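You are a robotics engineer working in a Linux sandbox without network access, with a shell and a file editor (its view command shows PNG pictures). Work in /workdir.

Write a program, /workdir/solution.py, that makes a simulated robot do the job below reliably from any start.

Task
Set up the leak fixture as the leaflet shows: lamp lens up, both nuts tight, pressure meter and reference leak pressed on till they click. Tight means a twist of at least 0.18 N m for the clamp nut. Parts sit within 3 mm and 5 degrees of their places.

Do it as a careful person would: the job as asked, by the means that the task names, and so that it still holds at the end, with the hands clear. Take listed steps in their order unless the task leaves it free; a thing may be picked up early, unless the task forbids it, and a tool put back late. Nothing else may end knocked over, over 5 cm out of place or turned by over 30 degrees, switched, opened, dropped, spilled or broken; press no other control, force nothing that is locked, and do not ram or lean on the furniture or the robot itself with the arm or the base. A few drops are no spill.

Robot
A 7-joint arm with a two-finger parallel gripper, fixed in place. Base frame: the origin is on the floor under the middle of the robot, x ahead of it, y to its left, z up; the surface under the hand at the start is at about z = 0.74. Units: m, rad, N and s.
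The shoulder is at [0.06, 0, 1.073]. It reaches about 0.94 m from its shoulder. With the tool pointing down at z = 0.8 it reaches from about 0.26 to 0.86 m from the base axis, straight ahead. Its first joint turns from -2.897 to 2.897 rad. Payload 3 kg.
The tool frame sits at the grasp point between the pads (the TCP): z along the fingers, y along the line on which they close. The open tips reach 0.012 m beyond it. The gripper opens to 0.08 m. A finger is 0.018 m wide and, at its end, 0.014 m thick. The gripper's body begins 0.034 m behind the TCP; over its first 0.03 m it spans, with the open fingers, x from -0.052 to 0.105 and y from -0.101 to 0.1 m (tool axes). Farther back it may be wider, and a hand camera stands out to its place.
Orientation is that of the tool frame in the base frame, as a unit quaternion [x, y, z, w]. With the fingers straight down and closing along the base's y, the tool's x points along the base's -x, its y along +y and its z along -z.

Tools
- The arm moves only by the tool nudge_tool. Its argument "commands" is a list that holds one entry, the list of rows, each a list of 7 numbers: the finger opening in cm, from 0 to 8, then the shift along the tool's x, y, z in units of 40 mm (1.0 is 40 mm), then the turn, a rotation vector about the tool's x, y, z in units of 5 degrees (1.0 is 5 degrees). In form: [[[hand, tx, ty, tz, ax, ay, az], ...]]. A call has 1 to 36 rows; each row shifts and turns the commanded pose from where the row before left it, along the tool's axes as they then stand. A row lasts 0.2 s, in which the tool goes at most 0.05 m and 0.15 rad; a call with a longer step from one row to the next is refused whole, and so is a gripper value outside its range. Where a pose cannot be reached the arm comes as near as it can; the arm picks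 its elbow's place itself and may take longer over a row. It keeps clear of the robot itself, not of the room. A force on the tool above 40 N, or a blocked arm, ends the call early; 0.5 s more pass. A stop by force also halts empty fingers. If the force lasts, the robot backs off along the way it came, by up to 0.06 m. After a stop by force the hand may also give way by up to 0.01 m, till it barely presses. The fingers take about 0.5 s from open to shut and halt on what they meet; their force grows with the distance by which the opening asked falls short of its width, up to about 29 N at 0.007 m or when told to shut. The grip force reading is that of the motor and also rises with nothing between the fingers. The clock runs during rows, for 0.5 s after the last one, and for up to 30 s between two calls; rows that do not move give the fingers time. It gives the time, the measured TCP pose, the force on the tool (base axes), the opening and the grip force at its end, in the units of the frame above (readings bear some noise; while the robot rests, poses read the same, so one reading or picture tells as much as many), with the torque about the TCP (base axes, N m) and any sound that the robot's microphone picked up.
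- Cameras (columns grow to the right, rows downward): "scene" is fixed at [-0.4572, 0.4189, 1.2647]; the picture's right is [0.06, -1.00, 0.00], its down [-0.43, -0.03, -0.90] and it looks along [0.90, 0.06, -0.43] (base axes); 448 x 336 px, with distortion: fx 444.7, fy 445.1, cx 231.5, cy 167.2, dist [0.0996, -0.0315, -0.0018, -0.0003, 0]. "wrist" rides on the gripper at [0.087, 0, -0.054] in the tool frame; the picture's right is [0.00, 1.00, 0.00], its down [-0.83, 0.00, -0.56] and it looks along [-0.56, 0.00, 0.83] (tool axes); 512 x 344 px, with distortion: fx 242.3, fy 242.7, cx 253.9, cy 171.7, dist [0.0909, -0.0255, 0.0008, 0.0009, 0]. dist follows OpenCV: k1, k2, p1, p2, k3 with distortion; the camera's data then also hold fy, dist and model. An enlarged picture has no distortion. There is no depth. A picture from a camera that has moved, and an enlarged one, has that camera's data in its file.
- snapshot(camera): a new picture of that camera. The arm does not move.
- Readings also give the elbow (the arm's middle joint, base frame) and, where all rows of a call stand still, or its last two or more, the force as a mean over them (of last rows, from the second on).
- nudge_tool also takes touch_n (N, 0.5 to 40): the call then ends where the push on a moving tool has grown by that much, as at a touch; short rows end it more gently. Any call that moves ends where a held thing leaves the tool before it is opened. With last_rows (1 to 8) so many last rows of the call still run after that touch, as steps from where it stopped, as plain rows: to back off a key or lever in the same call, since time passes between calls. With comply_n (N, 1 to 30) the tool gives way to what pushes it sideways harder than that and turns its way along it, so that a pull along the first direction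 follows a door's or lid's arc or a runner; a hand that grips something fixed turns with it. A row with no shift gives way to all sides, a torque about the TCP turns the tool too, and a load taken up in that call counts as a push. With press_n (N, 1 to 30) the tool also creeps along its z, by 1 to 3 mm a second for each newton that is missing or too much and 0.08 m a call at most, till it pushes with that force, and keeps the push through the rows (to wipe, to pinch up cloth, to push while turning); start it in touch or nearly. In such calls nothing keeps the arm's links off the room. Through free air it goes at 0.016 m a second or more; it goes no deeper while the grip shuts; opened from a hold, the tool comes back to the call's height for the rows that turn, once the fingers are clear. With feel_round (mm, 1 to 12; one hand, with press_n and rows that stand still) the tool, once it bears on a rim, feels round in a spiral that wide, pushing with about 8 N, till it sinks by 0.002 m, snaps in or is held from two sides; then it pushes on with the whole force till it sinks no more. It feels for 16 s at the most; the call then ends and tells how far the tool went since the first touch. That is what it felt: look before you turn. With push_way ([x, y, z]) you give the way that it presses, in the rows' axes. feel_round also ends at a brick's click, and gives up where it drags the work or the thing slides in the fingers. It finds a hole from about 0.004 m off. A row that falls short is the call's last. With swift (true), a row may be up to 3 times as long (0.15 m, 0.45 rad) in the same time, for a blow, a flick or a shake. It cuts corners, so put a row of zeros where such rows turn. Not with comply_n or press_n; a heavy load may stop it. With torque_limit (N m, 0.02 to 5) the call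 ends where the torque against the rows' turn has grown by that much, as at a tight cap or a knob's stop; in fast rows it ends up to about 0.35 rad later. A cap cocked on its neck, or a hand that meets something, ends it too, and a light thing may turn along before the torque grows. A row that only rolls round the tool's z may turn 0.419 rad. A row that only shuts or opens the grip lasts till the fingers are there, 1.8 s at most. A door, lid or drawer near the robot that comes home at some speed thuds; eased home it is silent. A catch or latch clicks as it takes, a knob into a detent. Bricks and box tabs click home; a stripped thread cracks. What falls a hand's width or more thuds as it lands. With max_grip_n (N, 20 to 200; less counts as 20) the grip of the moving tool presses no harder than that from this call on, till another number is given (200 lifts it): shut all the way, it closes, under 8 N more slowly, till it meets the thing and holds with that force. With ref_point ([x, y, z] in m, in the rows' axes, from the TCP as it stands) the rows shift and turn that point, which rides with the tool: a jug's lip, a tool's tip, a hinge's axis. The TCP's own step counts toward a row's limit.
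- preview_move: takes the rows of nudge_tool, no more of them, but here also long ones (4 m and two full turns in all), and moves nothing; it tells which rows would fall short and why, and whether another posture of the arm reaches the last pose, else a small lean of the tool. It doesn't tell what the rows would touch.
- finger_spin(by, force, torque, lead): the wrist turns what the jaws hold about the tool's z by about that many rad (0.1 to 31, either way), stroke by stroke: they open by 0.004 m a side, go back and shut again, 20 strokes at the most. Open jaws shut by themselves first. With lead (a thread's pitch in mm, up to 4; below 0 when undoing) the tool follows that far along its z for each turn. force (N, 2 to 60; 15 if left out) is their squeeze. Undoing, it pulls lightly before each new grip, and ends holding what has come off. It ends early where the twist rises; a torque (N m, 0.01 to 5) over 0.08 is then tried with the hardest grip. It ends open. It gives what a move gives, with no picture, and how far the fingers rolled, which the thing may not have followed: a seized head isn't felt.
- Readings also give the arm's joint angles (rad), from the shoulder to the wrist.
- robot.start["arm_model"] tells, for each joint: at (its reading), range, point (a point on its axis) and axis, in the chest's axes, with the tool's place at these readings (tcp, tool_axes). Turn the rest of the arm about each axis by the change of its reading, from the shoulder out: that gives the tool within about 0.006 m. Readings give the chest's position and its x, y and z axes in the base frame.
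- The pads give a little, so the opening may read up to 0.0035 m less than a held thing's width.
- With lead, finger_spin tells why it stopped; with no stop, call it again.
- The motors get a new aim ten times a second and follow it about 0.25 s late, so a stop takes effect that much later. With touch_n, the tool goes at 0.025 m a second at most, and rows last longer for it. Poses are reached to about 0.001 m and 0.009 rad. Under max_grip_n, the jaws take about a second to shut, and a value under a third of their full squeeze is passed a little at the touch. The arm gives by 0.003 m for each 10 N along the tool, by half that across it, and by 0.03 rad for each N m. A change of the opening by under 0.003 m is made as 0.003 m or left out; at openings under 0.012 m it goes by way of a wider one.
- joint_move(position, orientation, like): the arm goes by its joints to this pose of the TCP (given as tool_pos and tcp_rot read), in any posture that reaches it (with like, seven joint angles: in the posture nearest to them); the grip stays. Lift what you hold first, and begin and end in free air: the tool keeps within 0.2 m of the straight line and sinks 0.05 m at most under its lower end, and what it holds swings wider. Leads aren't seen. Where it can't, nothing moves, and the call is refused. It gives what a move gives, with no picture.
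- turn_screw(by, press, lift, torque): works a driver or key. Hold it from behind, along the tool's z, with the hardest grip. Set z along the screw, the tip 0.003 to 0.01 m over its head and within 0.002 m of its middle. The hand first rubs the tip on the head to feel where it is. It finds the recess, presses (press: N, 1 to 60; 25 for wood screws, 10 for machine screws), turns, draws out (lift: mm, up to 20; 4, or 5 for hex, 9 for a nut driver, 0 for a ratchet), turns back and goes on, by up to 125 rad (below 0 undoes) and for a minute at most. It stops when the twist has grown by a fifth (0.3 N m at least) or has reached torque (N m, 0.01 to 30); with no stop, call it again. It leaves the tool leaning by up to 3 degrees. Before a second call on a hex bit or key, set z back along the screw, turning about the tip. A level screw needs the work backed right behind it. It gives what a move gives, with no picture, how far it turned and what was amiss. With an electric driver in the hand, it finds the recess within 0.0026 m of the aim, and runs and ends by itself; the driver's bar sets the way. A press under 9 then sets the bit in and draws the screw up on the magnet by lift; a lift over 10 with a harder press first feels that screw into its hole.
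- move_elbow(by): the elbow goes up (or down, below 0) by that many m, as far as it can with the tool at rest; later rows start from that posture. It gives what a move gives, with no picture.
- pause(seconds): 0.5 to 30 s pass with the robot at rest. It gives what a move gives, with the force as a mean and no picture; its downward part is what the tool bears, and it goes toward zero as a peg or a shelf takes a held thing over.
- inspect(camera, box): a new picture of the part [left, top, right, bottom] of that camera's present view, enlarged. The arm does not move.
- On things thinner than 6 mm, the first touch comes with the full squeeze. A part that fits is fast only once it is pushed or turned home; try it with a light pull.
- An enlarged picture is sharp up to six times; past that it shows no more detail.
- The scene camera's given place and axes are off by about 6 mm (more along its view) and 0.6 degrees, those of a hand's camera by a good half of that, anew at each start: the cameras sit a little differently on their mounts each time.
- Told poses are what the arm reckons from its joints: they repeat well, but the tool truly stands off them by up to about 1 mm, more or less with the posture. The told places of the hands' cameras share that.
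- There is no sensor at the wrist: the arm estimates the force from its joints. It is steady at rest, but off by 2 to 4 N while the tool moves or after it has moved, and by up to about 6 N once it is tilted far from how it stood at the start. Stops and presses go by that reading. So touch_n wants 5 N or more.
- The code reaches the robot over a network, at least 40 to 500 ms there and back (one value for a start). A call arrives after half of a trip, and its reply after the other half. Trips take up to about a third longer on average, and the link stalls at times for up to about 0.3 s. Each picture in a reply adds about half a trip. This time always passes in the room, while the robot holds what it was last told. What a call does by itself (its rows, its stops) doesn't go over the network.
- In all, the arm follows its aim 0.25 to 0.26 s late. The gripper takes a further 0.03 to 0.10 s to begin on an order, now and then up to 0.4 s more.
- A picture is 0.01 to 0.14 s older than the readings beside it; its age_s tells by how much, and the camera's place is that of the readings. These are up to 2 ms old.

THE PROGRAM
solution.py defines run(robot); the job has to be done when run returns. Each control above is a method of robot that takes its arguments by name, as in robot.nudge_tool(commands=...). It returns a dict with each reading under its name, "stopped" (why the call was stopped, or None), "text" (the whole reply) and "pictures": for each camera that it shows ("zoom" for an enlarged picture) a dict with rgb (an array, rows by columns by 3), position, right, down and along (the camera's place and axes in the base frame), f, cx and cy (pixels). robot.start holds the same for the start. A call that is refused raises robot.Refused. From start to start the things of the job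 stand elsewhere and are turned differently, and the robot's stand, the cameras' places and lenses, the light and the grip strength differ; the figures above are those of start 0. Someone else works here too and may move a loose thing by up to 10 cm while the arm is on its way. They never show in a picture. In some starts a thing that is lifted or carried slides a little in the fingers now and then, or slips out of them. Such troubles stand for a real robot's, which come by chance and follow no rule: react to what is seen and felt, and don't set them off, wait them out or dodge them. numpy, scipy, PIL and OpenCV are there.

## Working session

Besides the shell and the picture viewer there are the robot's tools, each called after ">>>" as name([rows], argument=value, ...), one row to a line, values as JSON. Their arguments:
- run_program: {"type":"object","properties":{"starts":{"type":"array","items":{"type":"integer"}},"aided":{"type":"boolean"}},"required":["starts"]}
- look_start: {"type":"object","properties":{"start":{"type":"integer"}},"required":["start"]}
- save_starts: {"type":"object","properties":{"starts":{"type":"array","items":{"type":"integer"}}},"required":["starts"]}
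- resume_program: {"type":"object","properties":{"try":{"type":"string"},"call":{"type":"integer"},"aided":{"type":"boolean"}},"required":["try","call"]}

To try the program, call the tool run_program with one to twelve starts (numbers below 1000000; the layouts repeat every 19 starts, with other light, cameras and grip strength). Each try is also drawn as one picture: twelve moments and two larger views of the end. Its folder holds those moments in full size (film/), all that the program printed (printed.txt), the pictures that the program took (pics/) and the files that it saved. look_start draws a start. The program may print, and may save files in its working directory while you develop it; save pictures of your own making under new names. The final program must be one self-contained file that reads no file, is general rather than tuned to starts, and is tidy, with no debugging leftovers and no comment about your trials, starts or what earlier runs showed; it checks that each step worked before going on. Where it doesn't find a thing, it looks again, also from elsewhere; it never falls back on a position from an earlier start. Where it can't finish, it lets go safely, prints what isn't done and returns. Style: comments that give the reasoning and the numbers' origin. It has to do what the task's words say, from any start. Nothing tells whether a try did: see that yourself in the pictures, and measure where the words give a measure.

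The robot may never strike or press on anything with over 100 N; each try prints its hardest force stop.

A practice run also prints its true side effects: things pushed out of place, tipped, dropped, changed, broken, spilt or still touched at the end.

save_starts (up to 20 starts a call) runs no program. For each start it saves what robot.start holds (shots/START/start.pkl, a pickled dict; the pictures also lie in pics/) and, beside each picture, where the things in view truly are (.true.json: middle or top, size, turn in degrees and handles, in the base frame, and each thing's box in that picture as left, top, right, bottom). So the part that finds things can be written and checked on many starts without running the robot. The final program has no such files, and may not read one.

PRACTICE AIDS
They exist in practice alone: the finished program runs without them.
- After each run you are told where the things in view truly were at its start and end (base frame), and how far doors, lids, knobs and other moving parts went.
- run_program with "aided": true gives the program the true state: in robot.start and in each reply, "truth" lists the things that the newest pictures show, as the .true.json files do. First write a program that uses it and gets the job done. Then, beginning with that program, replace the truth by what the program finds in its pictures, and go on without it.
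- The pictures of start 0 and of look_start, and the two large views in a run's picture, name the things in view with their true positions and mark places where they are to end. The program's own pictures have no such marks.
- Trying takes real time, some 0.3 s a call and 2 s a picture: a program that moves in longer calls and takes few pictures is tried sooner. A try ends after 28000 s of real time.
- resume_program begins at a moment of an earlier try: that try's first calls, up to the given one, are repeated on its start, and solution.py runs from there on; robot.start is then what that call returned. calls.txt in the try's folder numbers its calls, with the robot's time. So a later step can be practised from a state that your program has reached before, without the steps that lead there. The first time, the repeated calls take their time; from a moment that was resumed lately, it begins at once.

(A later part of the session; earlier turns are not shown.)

```bash
cd /workdir && cat src/a_geom.py src/b_shapes.py
```

```text
"""Set up the leak fixture as its leaflet shows.

The leaflet's order is: nest on the dowels, seal ring round its collar, lamp in the nest with the lens up, bell, bar
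over the studs, both nuts tight, pressure meter on the blue port and reference leak on the red one.

Every part has to go onto guides with about 2 mm of lead-in, which is less than the cameras' told places are off by.
So the hand camera is first calibrated on the fingers, and each thing is measured by fitting its outline to an
enlarged picture from close by: before it is taken, in the fingers, over its place, and after it is let go. A step
that this doesn't bear out is started over: a part that has been moved or has fallen is looked for again, and
righted if it has tumbled.
"""
import copy
import itertools
from dataclasses import dataclass
from functools import partial

import cv2
import numpy as np
from scipy.ndimage import gaussian_filter1d
from scipy.spatial.transform import Rotation

# ---------------------------------------------------------------------------
# Geometry. Lengths are millimetres and angles degrees throughout; the robot's
# metres are converted where they come in and go out. Poses are 4 x 4 matrices.
# ---------------------------------------------------------------------------

UP = np.array([0.0, 0.0, 1.0])


def shift(x=0.0, y=0.0, z=0.0):
    pose = np.eye(4)
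    pose[:3, 3] = x, y, z
    return pose


def turn(x=0.0, y=0.0, z=0.0):
    """The pose of a rotation vector."""
    pose = np.eye(4)
    pose[:3, :3] = Rotation.from_rotvec([x, y, z], degrees=True).as_matrix()
    return pose


def step(six):
    """The pose of three shifts and a rotation vector."""
    return shift(*six[:3]) @ turn(*six[3:])


def six_of(pose):
    return np.r_[pose[:3, 3], Rotation.from_matrix(pose[:3, :3]).as_rotvec(degrees=True)]


def inv(pose):
    return np.linalg.inv(pose)


def apply(pose, points):
    return np.asarray(points, float) @ pose[:3, :3].T + pose[:3, 3]


def unit(vectors):
    return vectors / np.maximum(np.linalg.norm(vectors, axis=-1, keepdims=True), 1e-9)


def bearing(vector):
    """The level direction of a vector, from the x axis; `heading` is the reverse."""
    return np.degrees(np.arctan2(vector[1], vector[0]))


def heading(angle):
    return np.array([np.cos(np.radians(angle)), np.sin(np.radians(angle)), 0.0])


def wrap(angle, period=360.0):
    return (angle + period / 2) % period - period / 2


def tilt_of(pose):
    """How far the z axis of a pose leans from upright."""
    return float(np.degrees(np.arccos(np.clip(pose[2, 2], -1, 1))))


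def is_lying(pose):
    """Neither upright nor upside down. No part stays put at a lean under 20 degrees."""
    return 20 < tilt_of(pose) < 160


def gap(a, b):
    """The level distance between two poses."""
    return np.linalg.norm(a[:2, 3] - b[:2, 3])


# ---------------------------------------------------------------------------
# Outlines. Each thing is described by the edges that a camera at `eye` (in the
# thing's own frame, z up from its foot) sees of it. An edge is a table with one
# row per point: place, tangent, outward direction, and the mix of red, green
# and blue that falls off outward across it. All sizes are measured on enlarged
# pictures from the calibrated hand camera, to about 0.2 mm.
# ---------------------------------------------------------------------------

LIGHT = np.array([0.33, 0.33, 0.33])
DARK = -LIGHT
RED = np.array([0.5, -0.5, 0.0])
BLUE = np.array([-0.5, 0.0, 0.5])
ORANGE = np.array([0.6, -0.3, -0.3])
YELLOW = np.array([0.4, 0.2, -0.6])
EITHER = np.zeros(3)  # any change of colour: the ground behind the edge varies
CLOSE = 220.0  # from farther off, edges under a millimetre apart run together

# In the fixture's frame, with heights over the mat:
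POST_X, STUD_TOP, BAR_SEAT = 70.0, 112.3, 80.6
PLATE_TOP, DOWEL_TOP = 20.0, 37.6
PORT_X, PORT_Y, PORT_TOP, NIPPLE_TOP = 80.0, -52.0, 28.0, 42.0
# Over the thing's own foot:
NEST_DECK, NEST_TOP, NEST_FLOOR = 25.4, 37.0, 14.6
RING_HEIGHT, REST_HEIGHT = 4.6, 13.4


def edge(points, tangents, outward, colour):
    return np.hstack(np.broadcast_arrays(points, tangents, outward, colour))


def rim(radius, z, colour, eye, half=None, at=(0.0, 0.0), count=40):
    """A level circle, or its half that is 'near' to the eye or 'far' from it."""
    angles = np.linspace(0, 2 * np.pi, count, endpoint=False)
    outward = np.stack([np.cos(angles), np.sin(angles), 0 * angles], 1)
    points = radius * outward + [*at, z]
    rows = edge(points, np.cross(UP, outward), outward, colour)
    if half is None:
        return rows
    facing = np.sum(outward * unit((eye - points) * [1, 1, 0]), 1)
    return rows[facing > 0.15 if half == 'near' else facing < -0.15]


def line(a, b, outward, colour, count):
    a, b = np.array(a, float), np.array(b, float)
    return edge(a + np.linspace(0.07, 0.93, count)[:, None] * (b - a), unit(b - a), outward, colour)


def flanks(radius, low, high, colour, eye, at=(0.0, 0.0), count=8):
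    """The two straight sides of a cylinder's silhouette."""
    toward = eye[:2] - at
    spread = np.degrees(np.arccos(min(radius / np.linalg.norm(toward), 1.0)))
    sides = [heading(bearing(toward) + way * spread) for way in (1, -1)]
    return np.vstack([line(radius * s + [*at, low], radius * s + [*at, high], s, colour, count) for s in sides])


def drum(radius, low, high, colour, eye, at=(0.0, 0.0), count=40):
    """The two round ends of a cylinder's silhouette."""
    return np.vstack([rim(radius, low, colour, eye, 'near' if eye[2] > low else 'far', at, count),
                      rim(radius, high, colour, eye, 'far' if eye[2] > high else 'near', at, count)])


def past(rows, eye, radius, *levels):
    """Those of some edges that the eye sees past level discs round the axis."""
    way = (np.array(levels)[:, None] - rows[:, 2]) / (eye[2] - rows[:, 2] + 1e-9)
    crossing = rows[:, :2] + way[..., None] * (eye[:2] - rows[:, :2])
    return rows[~((way > 0) & (way < 1) & (np.linalg.norm(crossing, axis=-1) < radius)).any(0)]


def steepness(eye, z):
    """How steeply the eye looks down on a level: 0 from the side, below 0 from underneath."""
    return (eye[2] - z) / np.linalg.norm(eye[:2])


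def block(corner, low, colour, eye):
    """The silhouette of a block round the z axis, and the edges between its faces that are in good view."""
    middle = UP * (corner[2] + low) / 2
    half, rows = corner - middle, []
    for first, second, along in (np.roll(np.eye(3), k, 0) for k in range(3)):
        for a, b in itertools.product((first, -first), (second, -second)):
            centre = middle + (a + b) * (half - 0.17 * along[2])  # the upright edges are a little rounded
            less, more = np.sort(np.array([a, b]) @ unit(eye - centre))
            shown = min(1.0, 2 * np.linalg.norm(np.cross(along, unit(eye - centre))))  # next to nothing, end on
            count = int(shown * along @ half / (6.0 if less > 0 else 3.0)) + 1
            if count > 1 and (less < 0 < more or less > 0.25):
                rows.append(line(centre - along * half, centre + along * half, a + b, colour * (less < 0), count))
    return np.vstack(rows)


def bores(radius, x, low, high, eye, count):
    """The mouths of two holes through a block, on whichever of its faces is in view."""
    levels = [high] if steepness(eye, high) > 0.1 else [low] if steepness(eye, low) < -0.1 else []
    return [rim(radius, z, DARK, eye, at=(side * x, 0), count=count) for z in levels for side in (1, -1)]


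def finger_outline(opening):
    """In the tool frame: the crisp edges of the pale fingers and their dark pads, from the pads' faces."""
    edges = (((8.22, 9.42, 12.0), (8.37, 9.37, -4.2), (0, -1, 0), LIGHT),
             ((8.2, 14.32, 10.5), (8.46, 14.32, -4.8), (0, 1, 0), LIGHT),
             ((8.9, 7.99, -5.21), (-9.35, 7.97, -5.21), (0, -1, 0), LIGHT),
             ((8.57, 15.18, -4.61), (9.9, 25.04, -21.51), (0, 1, 0), LIGHT),
             ((-9.44, 7.75, -4.93), (-10.32, 13.04, -13.95), (0, -1, 0), LIGHT),
             ((6.5, 10.1, 12.03), (6.26, 13.59, 12.21), (0, 0, 1), LIGHT),
             ((-8.01, 2.0, -5.3), (-8.23, 8.0, -5.35), (-1, 0, 0), DARK))
    rows = np.vstack([line(a, b, outward, colour, 14) for a, b, outward, colour in edges])
    rows[:, 1] += opening / 2
    return np.vstack([rows, rows * ([1, -1, 1] * 3 + [1, 1, 1])])


def fixture_outline(eye):
    """Origin under the centre hole, x from the blue port to the red one, y toward the leaflet."""
    rows = [rim(2.85, PLATE_TOP, DARK, eye, count=12)]
    for side, colour in ((1, RED), (-1, BLUE)):
        rows += [drum(4.7, 20.6, 23.6, DARK, eye, at, 20) for at in ((side * 38, -66), (side * 100, 34))]
        rows.append(drum(10.63, 20.8, 27.35, colour, eye, (side * PORT_X, PORT_Y), 28))
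    for a, b, outward in (((110, -77.7), (110, 44.1), (1, 0, 0)), ((-110, -77.7), (-110, 44.1), (-1, 0, 0)),
                          ((-110, -77.7), (110, -77.7), (0, -1, 0)), ((-110, 44.1), (110, 44.1), (0, 1, 0))):
        if (eye - [*a, 0]) @ outward < 0:  # only the far edges stand clean against the mat
            rows.append(line([*a, PLATE_TOP], [*b, PLATE_TOP], outward, LIGHT, 14))
    return np.vstack(rows)


def leaflet_outline(eye):
    """The foot of the leaflet and the lowest part of its sides; z runs up the sheet."""
    return np.vstack([line((-210, 0, 0), (210, 0, 0), (0, 0, -1), LIGHT, 24)]
                     + [line((x, 0, 0), (x, 0, 80), (x / 210, 0, 0), LIGHT, 10) for x in (-210, 210)])


def nest_outline(eye):
    """The block with its dowel holes, as seen past the collar; the collar's chamfered mouth, or its side."""
    rows = np.vstack([block((44, 29, NEST_DECK), 0.5, EITHER, eye), *bores(3.6, 35, 0.3, NEST_DECK, eye, 16)])
    rows, steep = [past(rows, eye, 25.5, 29.0, 33.0, NEST_TOP)], steepness(eye, NEST_TOP)
    if steep > 0.1:
        rows += [rim(22.4, 36.4, DARK, eye, 'near'), rim(21.9, 35.5, DARK, eye, 'far')]
    if -0.7 < steep < 0.2:
        rows.append(rim(24.7, 36.8, EITHER, eye, 'near' if steep < 0 else 'far'))
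    return np.vstack(rows)


def ring_outline(eye):
    """The outside and the inside of its wall."""
    return np.vstack([drum(29.4, 0.3, RING_HEIGHT, ORANGE, eye, count=48),
                      rim(25.4, RING_HEIGHT, -ORANGE, eye, 'near', count=48),
                      rim(25.4, 0.3, -ORANGE, eye, 'far', count=48)])


def lamp_outline(eye):
    """The black body, and the lens with its yellow chip. Seen at a flat angle, an end glares all over."""
    steep = steepness(eye, 34)
    rows = [drum(20.8, 0.4, 33.6, EITHER, eye, count=28)]
    if steep > 0.05:
        rows += [rim(16.4, 32.8, LIGHT, eye, 'far'), rim(16.4, 34.1, LIGHT, eye, 'near'),
                 rim(5.0, 33.6, YELLOW, eye, count=20) if steep > 0.5 else rim(20.0, 34.0, LIGHT, eye, 'near')]
    if -2 < steep < 0.5:
        rows.append(flanks(21.0, 1, 33, EITHER, eye))
    if steepness(eye, 0) < -0.1:
        rows.append(rim(20.0, 0.0, EITHER, eye, 'near', count=16))
    return np.vstack(rows)


def bell_outline(eye):
    """The glass, which looks darker along its lowest 3.7 mm, and the steel boss on it."""
    rows = [rim(29.05, 3.7, EITHER, eye, 'near', count=48), flanks(29.05, 4, 24, EITHER, eye, count=4)]
    if eye[2] < 30:
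        rows += [drum(28.9, 0.1, 25.2, EITHER, eye, count=48), rim(29.05, 0.0, EITHER, eye, 'near', count=32)]
        if steepness(eye, 0) < -0.3:
            rows.append(rim(26.5, 0.0, EITHER, eye, count=48))
        return np.vstack(rows)
    rows += [rim(28.7, 25.2, EITHER, eye, 'far', count=48), rim(11.64, 29.45, EITHER, eye, 'far')]
    if np.linalg.norm(eye) < CLOSE:
        rows += [rim(radius, z, colour, eye, 'near', count=32) for radius, z, colour in (
            (29.05, 0.0, EITHER), (29.05, 25.1, EITHER), (11.6, 26.1, DARK), (11.15, 29.9, EITHER))]
    return np.vstack(rows)


def bar_outline(eye):
    """It is the same either way up."""
    return np.vstack([block((85.9, 12, 13.9), 0.4, BLUE, eye), *bores(5.75, POST_X, 0.1, 13.9, eye, 24)])


def nut_outline(eye):
    """18 teeth between radii 14.8 and 16.1 on a brass boss 6.4 high, and the bore."""
    corners = np.array([(16.14, 14.84)[k % 2] * heading(10 * k) for k in range(37)])
    middles, tangents = (corners[1:] + corners[:-1]) / 2, unit(np.diff(corners, axis=0))
    facing, steep = np.sum(unit(middles) * unit((eye - middles) * [1, 1, 0]), 1), steepness(eye, 20)
    rows = [edge(middles + z * UP, tangents, np.cross(tangents, UP), YELLOW)[side * np.sign(eye[2] - z) * facing > 0.35]
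            for z, side in ((6.4, 1), (19.35, -1))]
    if steep > 0.1:  # from straight above, light shows through the bore
        rows.append(rim(4.23, 19.72, DARK if steep < 3 else EITHER, eye, count=32))
    if -1 < steep < 0.5:
        boss = np.vstack([flanks(9.0, 0.5, 6, EITHER, eye, count=3), rim(8.9, 0.4, EITHER, eye, 'near', count=28)])
        rows += [flanks(16.0, 6.4, 19.35, YELLOW, eye, count=5), past(boss, eye, 16.0, 6.4)]
    if steepness(eye, 0) < -0.1:
        rows = [past(np.vstack(rows), eye, 9.3, 0.0, 3.0), rim(8.9, 0.4, EITHER, eye, 'far', count=28),
                rim(4.2, 0.8, DARK, eye, 'far', count=32)]
    return np.vstack(rows)


def meter_outline(eye):
    """The white dial, its black hub and the steel case, whose side mirrors the mat if it is seen steeply.
    The blue foot, which from above merges with its port, counts only from the side and from underneath."""
    steep, close = steepness(eye, 40), np.linalg.norm(eye) < CLOSE
    rows = [rim(18.9, 38.3, EITHER, eye, 'near')] if steep > -0.7 else []
    if close or steep < 0.5:
        rows.append(rim(18.8, 24.1, EITHER, eye, 'near'))
    if steep > 0.15:
        rows.append(rim(1.77, 39.7, DARK, eye, count=16))
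        rows += ([rim(16.94, 39.6, LIGHT, eye, count=48), rim(17.8, 39.2, DARK, eye, 'near')] if close
                 else [rim(18.1, 39.0, LIGHT, eye, 'far', count=48)])
    if steep < 0.5:
        foot = np.vstack([rim(11.0, 0.5, BLUE, eye, 'near' if eye[2] > 0 else 'far'), flanks(11.0, 1, 18, BLUE, eye)])
        rows += [past(foot, eye, 19.0, 24.0), flanks(18.9, 24.5, 38, EITHER, eye, count=3)]
    if steepness(eye, 0) < -0.2:
        rows += [past(rim(18.8, 24.1, EITHER, eye, 'far'), eye, 11.3, 0.0, 6.0, 12.0, 18.0),
                 rim(4.85, 1.0, DARK, eye, count=20)]
    return np.vstack(rows)


def leak_outline(eye):
    """z runs from the socket's mouth to the brass tip. Seen end on, the mouth merges with its port."""
    end_on = steepness(eye, 40) > 2
    shoulder = (10.4, 39.1) if abs(steepness(eye, 40)) > 1 else (9.5, 40.0)  # the two edges of a chamfer
    rows = [rim(*shoulder, RED, eye, 'far' if eye[2] > 40 else 'near')]
    if eye[2] > 60 and np.linalg.norm(eye) < CLOSE:  # the tip, the shoulder, and the groove between the halves
        rows += [rim(5.95, 43.1, -RED, eye, None if end_on else 'near'), rim(10.45, 38.9, EITHER, eye, 'near'),
                 rim(10.45, 19.0, LIGHT, eye, 'near', count=60), rim(11.0, 18.8, DARK, eye, 'near', count=60)]
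    if not end_on:
        rows += [flanks(11.0, 1, 18, RED, eye, count=10), flanks(10.5, 20, 39, RED, eye, count=10),
                 rim(11.0, 0.5, RED, eye, 'near' if eye[2] > 0 else 'far')]
    return np.vstack(rows)
```

```bash
cd /workdir && cat src/b_solids.py src/c_fit.py
```

```text
# ---------------------------------------------------------------------------
# Solids, for keeping clear of things, and the table of parts.
# ---------------------------------------------------------------------------

class Solid:
    """A box or an upright cylinder, with points every 5 mm along its edges."""

    def __init__(self, low, high, is_round=False, pose=np.eye(4)):
        low, high = np.array(low, float), np.array(high, float)
        self.pose, self.half = pose @ shift(*(low + high) / 2), np.abs(high - low) / 2
        self.rounding = self.half[0] if is_round else 0.0
        if is_round:
            plan = np.array([heading(angle) for angle in range(0, 360, 30)]) * self.half
        else:
            plan = np.array([[1, 1, 0], [-1, 1, 0], [-1, -1, 0], [1, -1, 0]]) * self.half
        foot, top = plan - UP * self.half, plan + UP * self.half
        ends = [*zip(foot, top), *zip(foot, np.roll(foot, 1, 0)), *zip(top, np.roll(top, 1, 0))]
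        self.cloud = np.vstack([np.linspace(a, b, int(np.linalg.norm(b - a) / 5) + 2)[:-1] for a, b in ends])

    def at(self, pose):
        other = copy.copy(self)
        other.pose = pose @ self.pose
        return other

    def points(self):
        return apply(self.pose, self.cloud)

    def grown(self, margin):
        return apply(self.pose, self.cloud * (1 + margin / self.half))

    def distances(self, points):
        """Below zero inside."""
        beyond = np.abs((points - self.pose[:3, 3]) @ self.pose[:3, :3]) - self.half
        side = np.hypot((beyond[..., 0] + self.rounding).clip(0), (beyond[..., 1] + self.rounding).clip(0))
        side += np.minimum(beyond[..., :2].max(-1) + self.rounding, 0) - self.rounding
        return np.hypot(side.clip(0), beyond[..., 2].clip(0)) + np.minimum(np.maximum(side, beyond[..., 2]), 0)

    def distance(self, points):
        return self.distances(points).min()


def cylinder(radius, low, high, x=0.0, y=0.0, pose=np.eye(4)):
    return Solid((x - radius, y - radius, low), (x + radius, y + radius, high), True, pose)


def placed(solids, pose):
    return [solid.at(pose) for solid in solids]


def surround(solids, margin):
    return np.vstack([solid.grown(margin) for solid in solids])


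def lowest(solids):
    return min(solid.points()[:, 2].min() for solid in solids)


def clearance(moving, standing, enough):
    """The least distance between two sets of solids, told up to `enough`."""
    least = enough
    for a, b in itertools.product(moving, standing):
        if np.linalg.norm(a.pose[:3, 3] - b.pose[:3, 3]) < np.linalg.norm(a.half) + np.linalg.norm(b.half) + least:
            least = min(least, a.distance(b.points()), b.distance(a.points()))
    return least


def hidden(points, eye, solids):
    """For each point, whether one of the solids stands within 120 mm of it on the way to the eye."""
    reach = np.minimum(np.geomspace(2.5, 120, 30), np.linalg.norm(eye - points, axis=1)[:, None])
    rays = points[:, None] + reach[..., None] * unit(eye - points)[:, None]
    near = [solid for solid in solids if solid.distance(points) < 120]
    return np.any([solid.distances(rays).min(1) < 0 for solid in near] + [np.zeros(len(points), bool)], 0)


def unhidden(outline, pose, solids):
    """The outline of a thing at about this pose, less what the solids hide of it."""
    solids = placed([solid for solid in solids if solid.distance(pose[None, :3, 3]) < 150], inv(pose))

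    def seen(eye):
        rows = outline(eye)
        return rows[~hidden(rows[:, :3], eye, solids)]
    return seen


def finger_boxes(narrow, wide):
    """The room that the fingers take between two openings, as pairs of corners in the tool frame: the tips,
    18 by 14 mm by the robot's description, and the wider arms behind them."""
    boxes = []
    for side in (1, -1):
        boxes.append([[-9, side * narrow / 2, -7], [9, side * (wide / 2 + 14.5), 12]])
        boxes.append([[-11, side * (narrow / 2 + 8), -36], [11, side * (wide / 2 + 26), -5]])
    return np.sort(np.array(boxes, float), axis=1)


def fingers(narrow, wide):
    return [Solid(*box) for box in finger_boxes(narrow, wide)]


# In the tool frame, measured on the scene camera's pictures: the gripper's body, the black box on
# it, the camera and its stalk, and the last link.
HAND = [Solid((-22, -101, -60), (22, 101, -34)), Solid((-33, -103, -105), (33, 103, -60)),
        Solid((-52, -18, -82), (-28, 18, -41)),
        Solid((-15, -14, -28), (15, 14, 1), pose=shift(86.7, 0, -53.3) @ turn(y=-34.2)),
        Solid((-31, -10, -9), (31, 10, 9), pose=shift(55, 0, -80) @ turn(y=-20)),
        cylinder(62, -260, -105)]
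# The two links of the wrist, about the point 207 mm behind the TCP; x points back toward the shoulder.
WRIST = [cylinder(60, -135, 135, pose=shift(x=88) @ turn(x=90))]

# The plate and the brass fitting behind it; on each side a post, its stud, a dowel, a port and its nipple.
FIXTURE = [Solid((-110, -78, 0), (110, 44, PLATE_TOP)), Solid((-7, 44, 3), (7, 62, 17))] + [
    cylinder(radius, low, high, side * x, y) for side in (1, -1) for radius, low, high, x, y in (
        (9, PLATE_TOP, BAR_SEAT, POST_X, 0), (5, BAR_SEAT, STUD_TOP, POST_X, 0), (3, PLATE_TOP, DOWEL_TOP, 35, 0),
        (11, PLATE_TOP, PORT_TOP, PORT_X, PORT_Y), (4.5, PORT_TOP, NIPPLE_TOP, PORT_X, PORT_Y))]
LEAFLET, LEAFLET_LEAN = [Solid((-212, 0, 0), (212, 10, 295))], 25.0
SEAL_REST = [Solid((-35, -15, 0), (35, 15, REST_HEIGHT))]


@dataclass(eq=False)
class Kind:
    """A kind of part. Its sizes are those of its outline, and its rests follow from them."""
    name: str
    outline: object
    solids: list
    colours: tuple   # what shows of it from above ...
    area: float      # ... over about so many mm^2
    level: float     # ... at about this height over the mat
    span: float      # its least width seen from above
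    period: float    # it looks the same after this turn about its z; 0 if it is round
    width: float     # between the pads
    waist: float     # the pads' middle along its z
    rests: tuple     # its pose from the point on the mat under it: as it is laid out, then as it may fall

    def height(self):
        return surround(self.solids, 0)[:, 2].max()


def toppled(tilt, middle, height, spin=0.0):
    """A rest in which a part leans by `tilt`, and the point `middle` along its z is `height` over the mat."""
    return shift(z=height) @ turn(y=tilt) @ shift(z=-middle) @ turn(z=spin)


UPRIGHT = np.eye(4)
# A waist leaves the fingertips 2 mm over whatever is beside the part when it is home; only the lamp is
# held deeper, and slides the last of the way. The nest is held by its collar, the soft ring by its wall.
NEST = Kind('nest', nest_outline, [Solid((-44, -29, 0), (44, 29, NEST_DECK)), cylinder(24.9, NEST_DECK, NEST_TOP)],
            ('cream',), area=5100, level=15, span=50, period=180, width=49.8, waist=32.5,
            rests=(UPRIGHT, toppled(90, 12.7, 44), toppled(90, 12.7, 29, 90), toppled(180, 18.5, 18.5)))
RING = Kind('seal ring', ring_outline, [cylinder(29.4, 0, RING_HEIGHT)],
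            ('orange',), area=700, level=16, span=59, period=0, width=4.0, waist=1.5,
            rests=(shift(z=REST_HEIGHT), UPRIGHT, toppled(21, 0, 10.5), toppled(33, 0, 16)))
LAMP = Kind('lamp', lamp_outline, [cylinder(20.9, 0, 34)],
            ('grey', 'black', 'cream'), area=1400, level=19, span=36, period=0, width=41.8, waist=25.0,
            rests=(UPRIGHT, toppled(90, 17, 21), toppled(180, 17, 17)))
BELL = Kind('bell', bell_outline, [cylinder(29, 0, 24.6), cylinder(12, 24.6, 30)],
            ('grey',), area=2600, level=14, span=45, period=0, width=58.0, waist=13.0,
            rests=(UPRIGHT, toppled(90, 12.6, 29), toppled(180, 15, 11)))
BAR = Kind('bar', bar_outline, [Solid((-86, -12, 0), (86, 12, 14))],
           ('blue',), area=4000, level=7, span=24, period=180, width=24.0, waist=7.0,
           rests=(UPRIGHT, toppled(90, 7, 12, 90)))
NUT = Kind('nut', nut_outline, [cylinder(9, 0, 6.4), cylinder(15.9, 6.4, 20)],
           ('yellow',), area=750, level=13, span=26, period=20, width=31.5, waist=11.0,
           rests=(UPRIGHT, toppled(38, 10, 13), toppled(90, 10, 16), toppled(180, 10, 10)))
METER = Kind('pressure meter', meter_outline, [cylinder(11, 0, 22), cylinder(19, 22, 39)],
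             ('grey', 'blue'), area=1100, level=28, span=28, period=0, width=38.0, waist=28.0,
             rests=(UPRIGHT, toppled(71, 19.5, 16.6), toppled(90, 19.5, 19), toppled(180, 19.5, 19.5)))
LEAK = Kind('reference leak', leak_outline, [cylinder(11, 0, 44)],
            ('red',), area=850, level=11, span=21, period=0, width=21.5, waist=21.0,
            rests=(toppled(91.3, 20, 10.85), UPRIGHT))
KINDS = (NEST, RING, LAMP, BELL, BAR, NUT, METER, LEAK)


# ---------------------------------------------------------------------------
# Pictures, and fitting outlines to them.
# ---------------------------------------------------------------------------

def box_corners(box):
    return np.array(list(itertools.product(*np.transpose(box))), float)


def camera_pose(data):
    pose = shift(*(1000 * np.array(data['position'])))
    pose[:3, :3] = Rotation.from_matrix(np.stack([data['right'], data['down'], data['along']], 1)).as_matrix()
    return pose


def edge_strength(slope, colour):
    return np.where(colour.any(-1), -np.sum(slope * colour, -1), np.linalg.norm(slope, axis=-1) / np.sqrt(3))


class Picture:
    """An enlarged picture: those have no distortion, so a pinhole describes them."""

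    def __init__(self, data, tool=None, opening=None):
        self.rgb = data['rgb'].astype(np.float32)
        self.f, self.centre = data['f'], np.array([data['cx'], data['cy']])
        self.told = self.camera = camera_pose(data)
        self.tool, self.opening = tool, opening
        self.clear = np.ones(self.rgb.shape[:2], np.uint8)

    def correct(self, mount, margin):
        """Allow for how the camera truly sits on its mount, and blank out the fingers."""
        self.camera = self.told @ mount
        self.clear[:] = 1
        for low, high in finger_boxes(self.opening, self.opening):
            self.blank(apply(self.tool, box_corners([low - margin, high + margin])))

    def blank(self, corners):
        """Leave out what a convex solid covers."""
        pixels = self.project(corners).clip(-2e4, 2e4).round().astype(np.int32)
        cv2.fillConvexPoly(self.clear, cv2.convexHull(pixels), 0)

    def without(self, solids):
        """A copy that leaves out what these convex solids cover."""
        other = copy.copy(self)
        other.clear = self.clear.copy()
        for corners in solids:
            other.blank(corners)
        return other

    def pixels(self, local):
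        return local[..., :2] / np.maximum(local[..., 2:], 1.0) * self.f + self.centre

    def project(self, points):
        return self.pixels(apply(inv(self.camera), points))

    def on_level(self, pixels, z):
        """Where the rays through these pixels meet a level plane."""
        flat = (np.asarray(pixels, float) - self.centre) / self.f
        rays = np.concatenate([flat, np.ones(flat.shape[:-1] + (1,))], -1) @ self.camera[:3, :3].T
        return self.camera[:3, 3] + rays * (z - self.camera[2, 3]) / np.minimum(rays[..., 2:], -1e-3)

    def frames(self, points):
        """Whether none of these points is cut off by the picture's border."""
        pixels = self.project(points)
        return np.all((pixels >= 0) & (pixels <= self.clear.shape[::-1]))

    def shows(self, pixels, border=3):
        rows, columns = self.clear.shape
        u, v = np.moveaxis(np.round(np.clip(pixels, -1, 1e4)).astype(int), -1, 0)
        inside = (u >= border) & (u < columns - border) & (v >= border) & (v < rows - border)
        return inside & (self.clear[v.clip(0, rows - 1), u.clip(0, columns - 1)] > 0)

    def sample(self, image, points):
        """An image's values at those of some points that this picture shows, and which those are."""
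        pixels = self.project(points)
        shown = self.shows(pixels, 1)
        u, v = np.round(pixels[shown]).astype(int).T
        return image[v, u], shown

    def trace(self, rows, view):
        """An outline's pixels, the way it runs there and its outward normals; `view` is its pose in the camera."""
        points, tangents, outward, _ = np.split(rows, 4, axis=1)
        pixels = self.pixels(apply(view, points))
        along = unit(self.pixels(apply(view, points + 0.1 * tangents)) - pixels)
        normals = along[:, ::-1] * [1, -1]
        normals *= np.sign(np.sum(normals * (self.pixels(apply(view, points + 0.1 * outward)) - pixels), 1))[:, None]
        return pixels, along, normals

    def edges(self, outline, view, reach):
        """Look across each point of an outline, up to `reach` mm, for the picture's edge.

        Gives the points in view, their pixels, normals and offsets to the edge, whether
        there is one, and pixels per mm.
        """
        rows = outline(inv(view)[:3, 3])
        rows = rows[self.shows(self.pixels(apply(view, rows[:, :3])))]
        if not len(rows):
            return None
        points, colour = rows[:, :3], rows[:, 9:]
        pixels, along, normals = self.trace(rows, view)
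        scale = self.f / np.median(apply(view, points)[:, 2])
        span = max(reach * scale, 1.5)
        offsets = np.arange(-np.ceil(span) - 3, np.ceil(span) + 3.1, 0.5)
        strips = (pixels[:, None, None] + offsets[:, None, None] * normals[:, None, None]
                  + np.array([-1.0, 0.0, 1.0])[:, None] * along[:, None, None]).astype(np.float32)
        strip = cv2.remap(self.rgb, strips.reshape(len(rows), -1, 2), None, cv2.INTER_CUBIC,
                          borderMode=cv2.BORDER_REPLICATE).reshape(len(rows), -1, 3, 3).mean(2)
        slope = 2 * gaussian_filter1d(strip, 1.5, axis=1, order=1)  # grey levels per pixel
        strength = edge_strength(slope, colour[:, None])
        inner = strength[:, 1:-1]
        peaks = (inner >= strength[:, :-2]) & (inner > strength[:, 2:]) & (np.abs(offsets[1:-1]) <= span)
        peaks &= (inner > 3.0) & self.shows(strips[:, 1:-1, 1], 1)  # grain alone makes slopes of 1 to 2
        merit = np.where(peaks, np.sqrt(np.abs(inner)) * np.exp(-0.5 * (offsets[1:-1] / span) ** 2), 0)
        best, each = np.argmax(merit, 1) + 1, np.arange(len(rows))
        before, at, after = (strength[each, best + k] for k in (-1, 0, 1))
        offset = offsets[best] + 0.25 * (before - after) / np.minimum(before - 2 * at + after, -1e-6)
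        return points, pixels, normals, offset, peaks.any(1), scale


def solve(outline, pictures, views, slack, reaches):
    """Find the unknowns that lay an outline on the pictures' edges.

    `views(x)` gives the thing's pose in each camera; `slack` is how far each unknown may
    be from zero. Returns them with the share of the outline that lies on edges.
    """
    slack = np.array(slack, float)
    free = np.flatnonzero(slack)
    x = np.zeros(len(slack))

    def match(reach):
        found = [(k, p.edges(outline, view, reach)) for k, (p, view) in enumerate(zip(pictures, views(x)))]
        return [(k, *edges) for k, edges in found if edges is not None]

    def misses(matches, x):
        poses = views(x)
        return np.concatenate([(np.sum((pictures[k].pixels(apply(poses[k], points)) - pixels) * normals, 1)
                                - offset)[hit] / scale for k, points, pixels, normals, offset, hit, scale in matches])

    for reach in reaches:
        matches = match(reach)
        if sum(m[5].sum() for m in matches) < 10:
            return x, 0.0
        spread = max(reach / 4, 0.4 / max(m[6] for m in matches))
        miss = misses(matches, x)
        slopes = np.stack([(misses(matches, x + 0.01 * np.eye(len(x))[k]) - miss) / 0.01 for k in free], 1)
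        change = np.zeros(len(free))
        for _ in range(5):  # Cauchy weights, so that hidden stretches and foreign edges don't pull
            weight = 1 / (spread ** 2 + (miss + slopes @ change) ** 2) / 4
            change = -np.linalg.solve(slopes.T @ (slopes * weight[:, None]) + np.diag(slack[free] ** -2),
                                      slopes.T @ (miss * weight) + x[free] / slack[free] ** 2)
        x[free] += change
    matches = match(0.6)
    close = [hit & (np.abs(offset) < max(1.0, 0.35 * scale)) for *_, offset, hit, scale in matches]
    return x, sum(c.sum() for c in close) / max(sum(len(c) for c in close), 30)


def fit(outline, pictures, pose, slack, reach=3.0, about=None):
    """Refine a pose by shifts and turns in the frame `about` (level axes at its origin if left out)."""
    about = shift(*pose[:3, 3]) if about is None else about
    own = inv(about) @ pose
    cameras = [inv(p.camera) @ about for p in pictures]
    reaches = [reach, reach, reach / 2, min(reach / 2, 1.0), 0.6, 0.6]
    x, score = solve(outline, pictures, lambda x: [c @ step(x) @ own for c in cameras], slack, reaches)
    return about @ step(x) @ own, score


def best_of(fits):
    return max(fits, key=lambda entry: entry[1])


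def search(outline, pictures, poses, shifts, blur=1.2):
    """Of these poses, each moved by each of these shifts, the one that lays the outline best on edges."""
    sums, counts, sizes = np.zeros((3, len(poses), len(shifts)))
    for picture in pictures:
        camera = inv(picture.camera)
        sigma = max(0.7, blur * picture.f / max((camera @ poses[0])[2, 3], 30.0))
        # Scaled so that a sharp step of 40 grey levels makes a slope of 1.
        slopes = np.stack(np.gradient(cv2.GaussianBlur(picture.rgb, (0, 0), sigma), axis=(1, 0)), 2) * sigma / 16
        for k, pose in enumerate(poses):
            view = camera @ pose
            rows = outline(inv(view)[:3, 3])
            normals = picture.trace(rows, view)[2].astype(np.float32)
            pixels = picture.pixels(apply(view, rows[:, :3]) + (shifts @ camera[:3, :3].T)[:, None])
            seen = picture.shows(pixels, 1)
            u, v = np.moveaxis(np.where(seen[..., None], pixels.round(), 0).astype(int), -1, 0)
            strength = edge_strength(np.einsum('snkc,nk->snc', slopes[v, u], normals), rows[:, 9:])
            sums[k] += np.sum(np.tanh(strength.clip(0)) * seen, 1)
            counts[k] += seen.sum(1)
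            sizes[k] += len(rows)
    scores = sums / np.maximum(counts, 0.6 * sizes)  # hiding most of the outline must not pay
    k, j = np.unravel_index(scores.argmax(), scores.shape)
    return shift(*shifts[j]) @ poses[k]


def grid(reach, spacing, first=(1, 0, 0), second=(0, 1, 0)):
    """Shifts on a grid in the plane of two directions, up to `reach` from zero."""
    steps = np.arange(-(reach // spacing), reach // spacing + 1) * spacing
    pairs = np.array([pair for pair in itertools.product(steps, steps) if np.hypot(*pair) <= reach])
    return pairs @ np.array([first, second], float)
```

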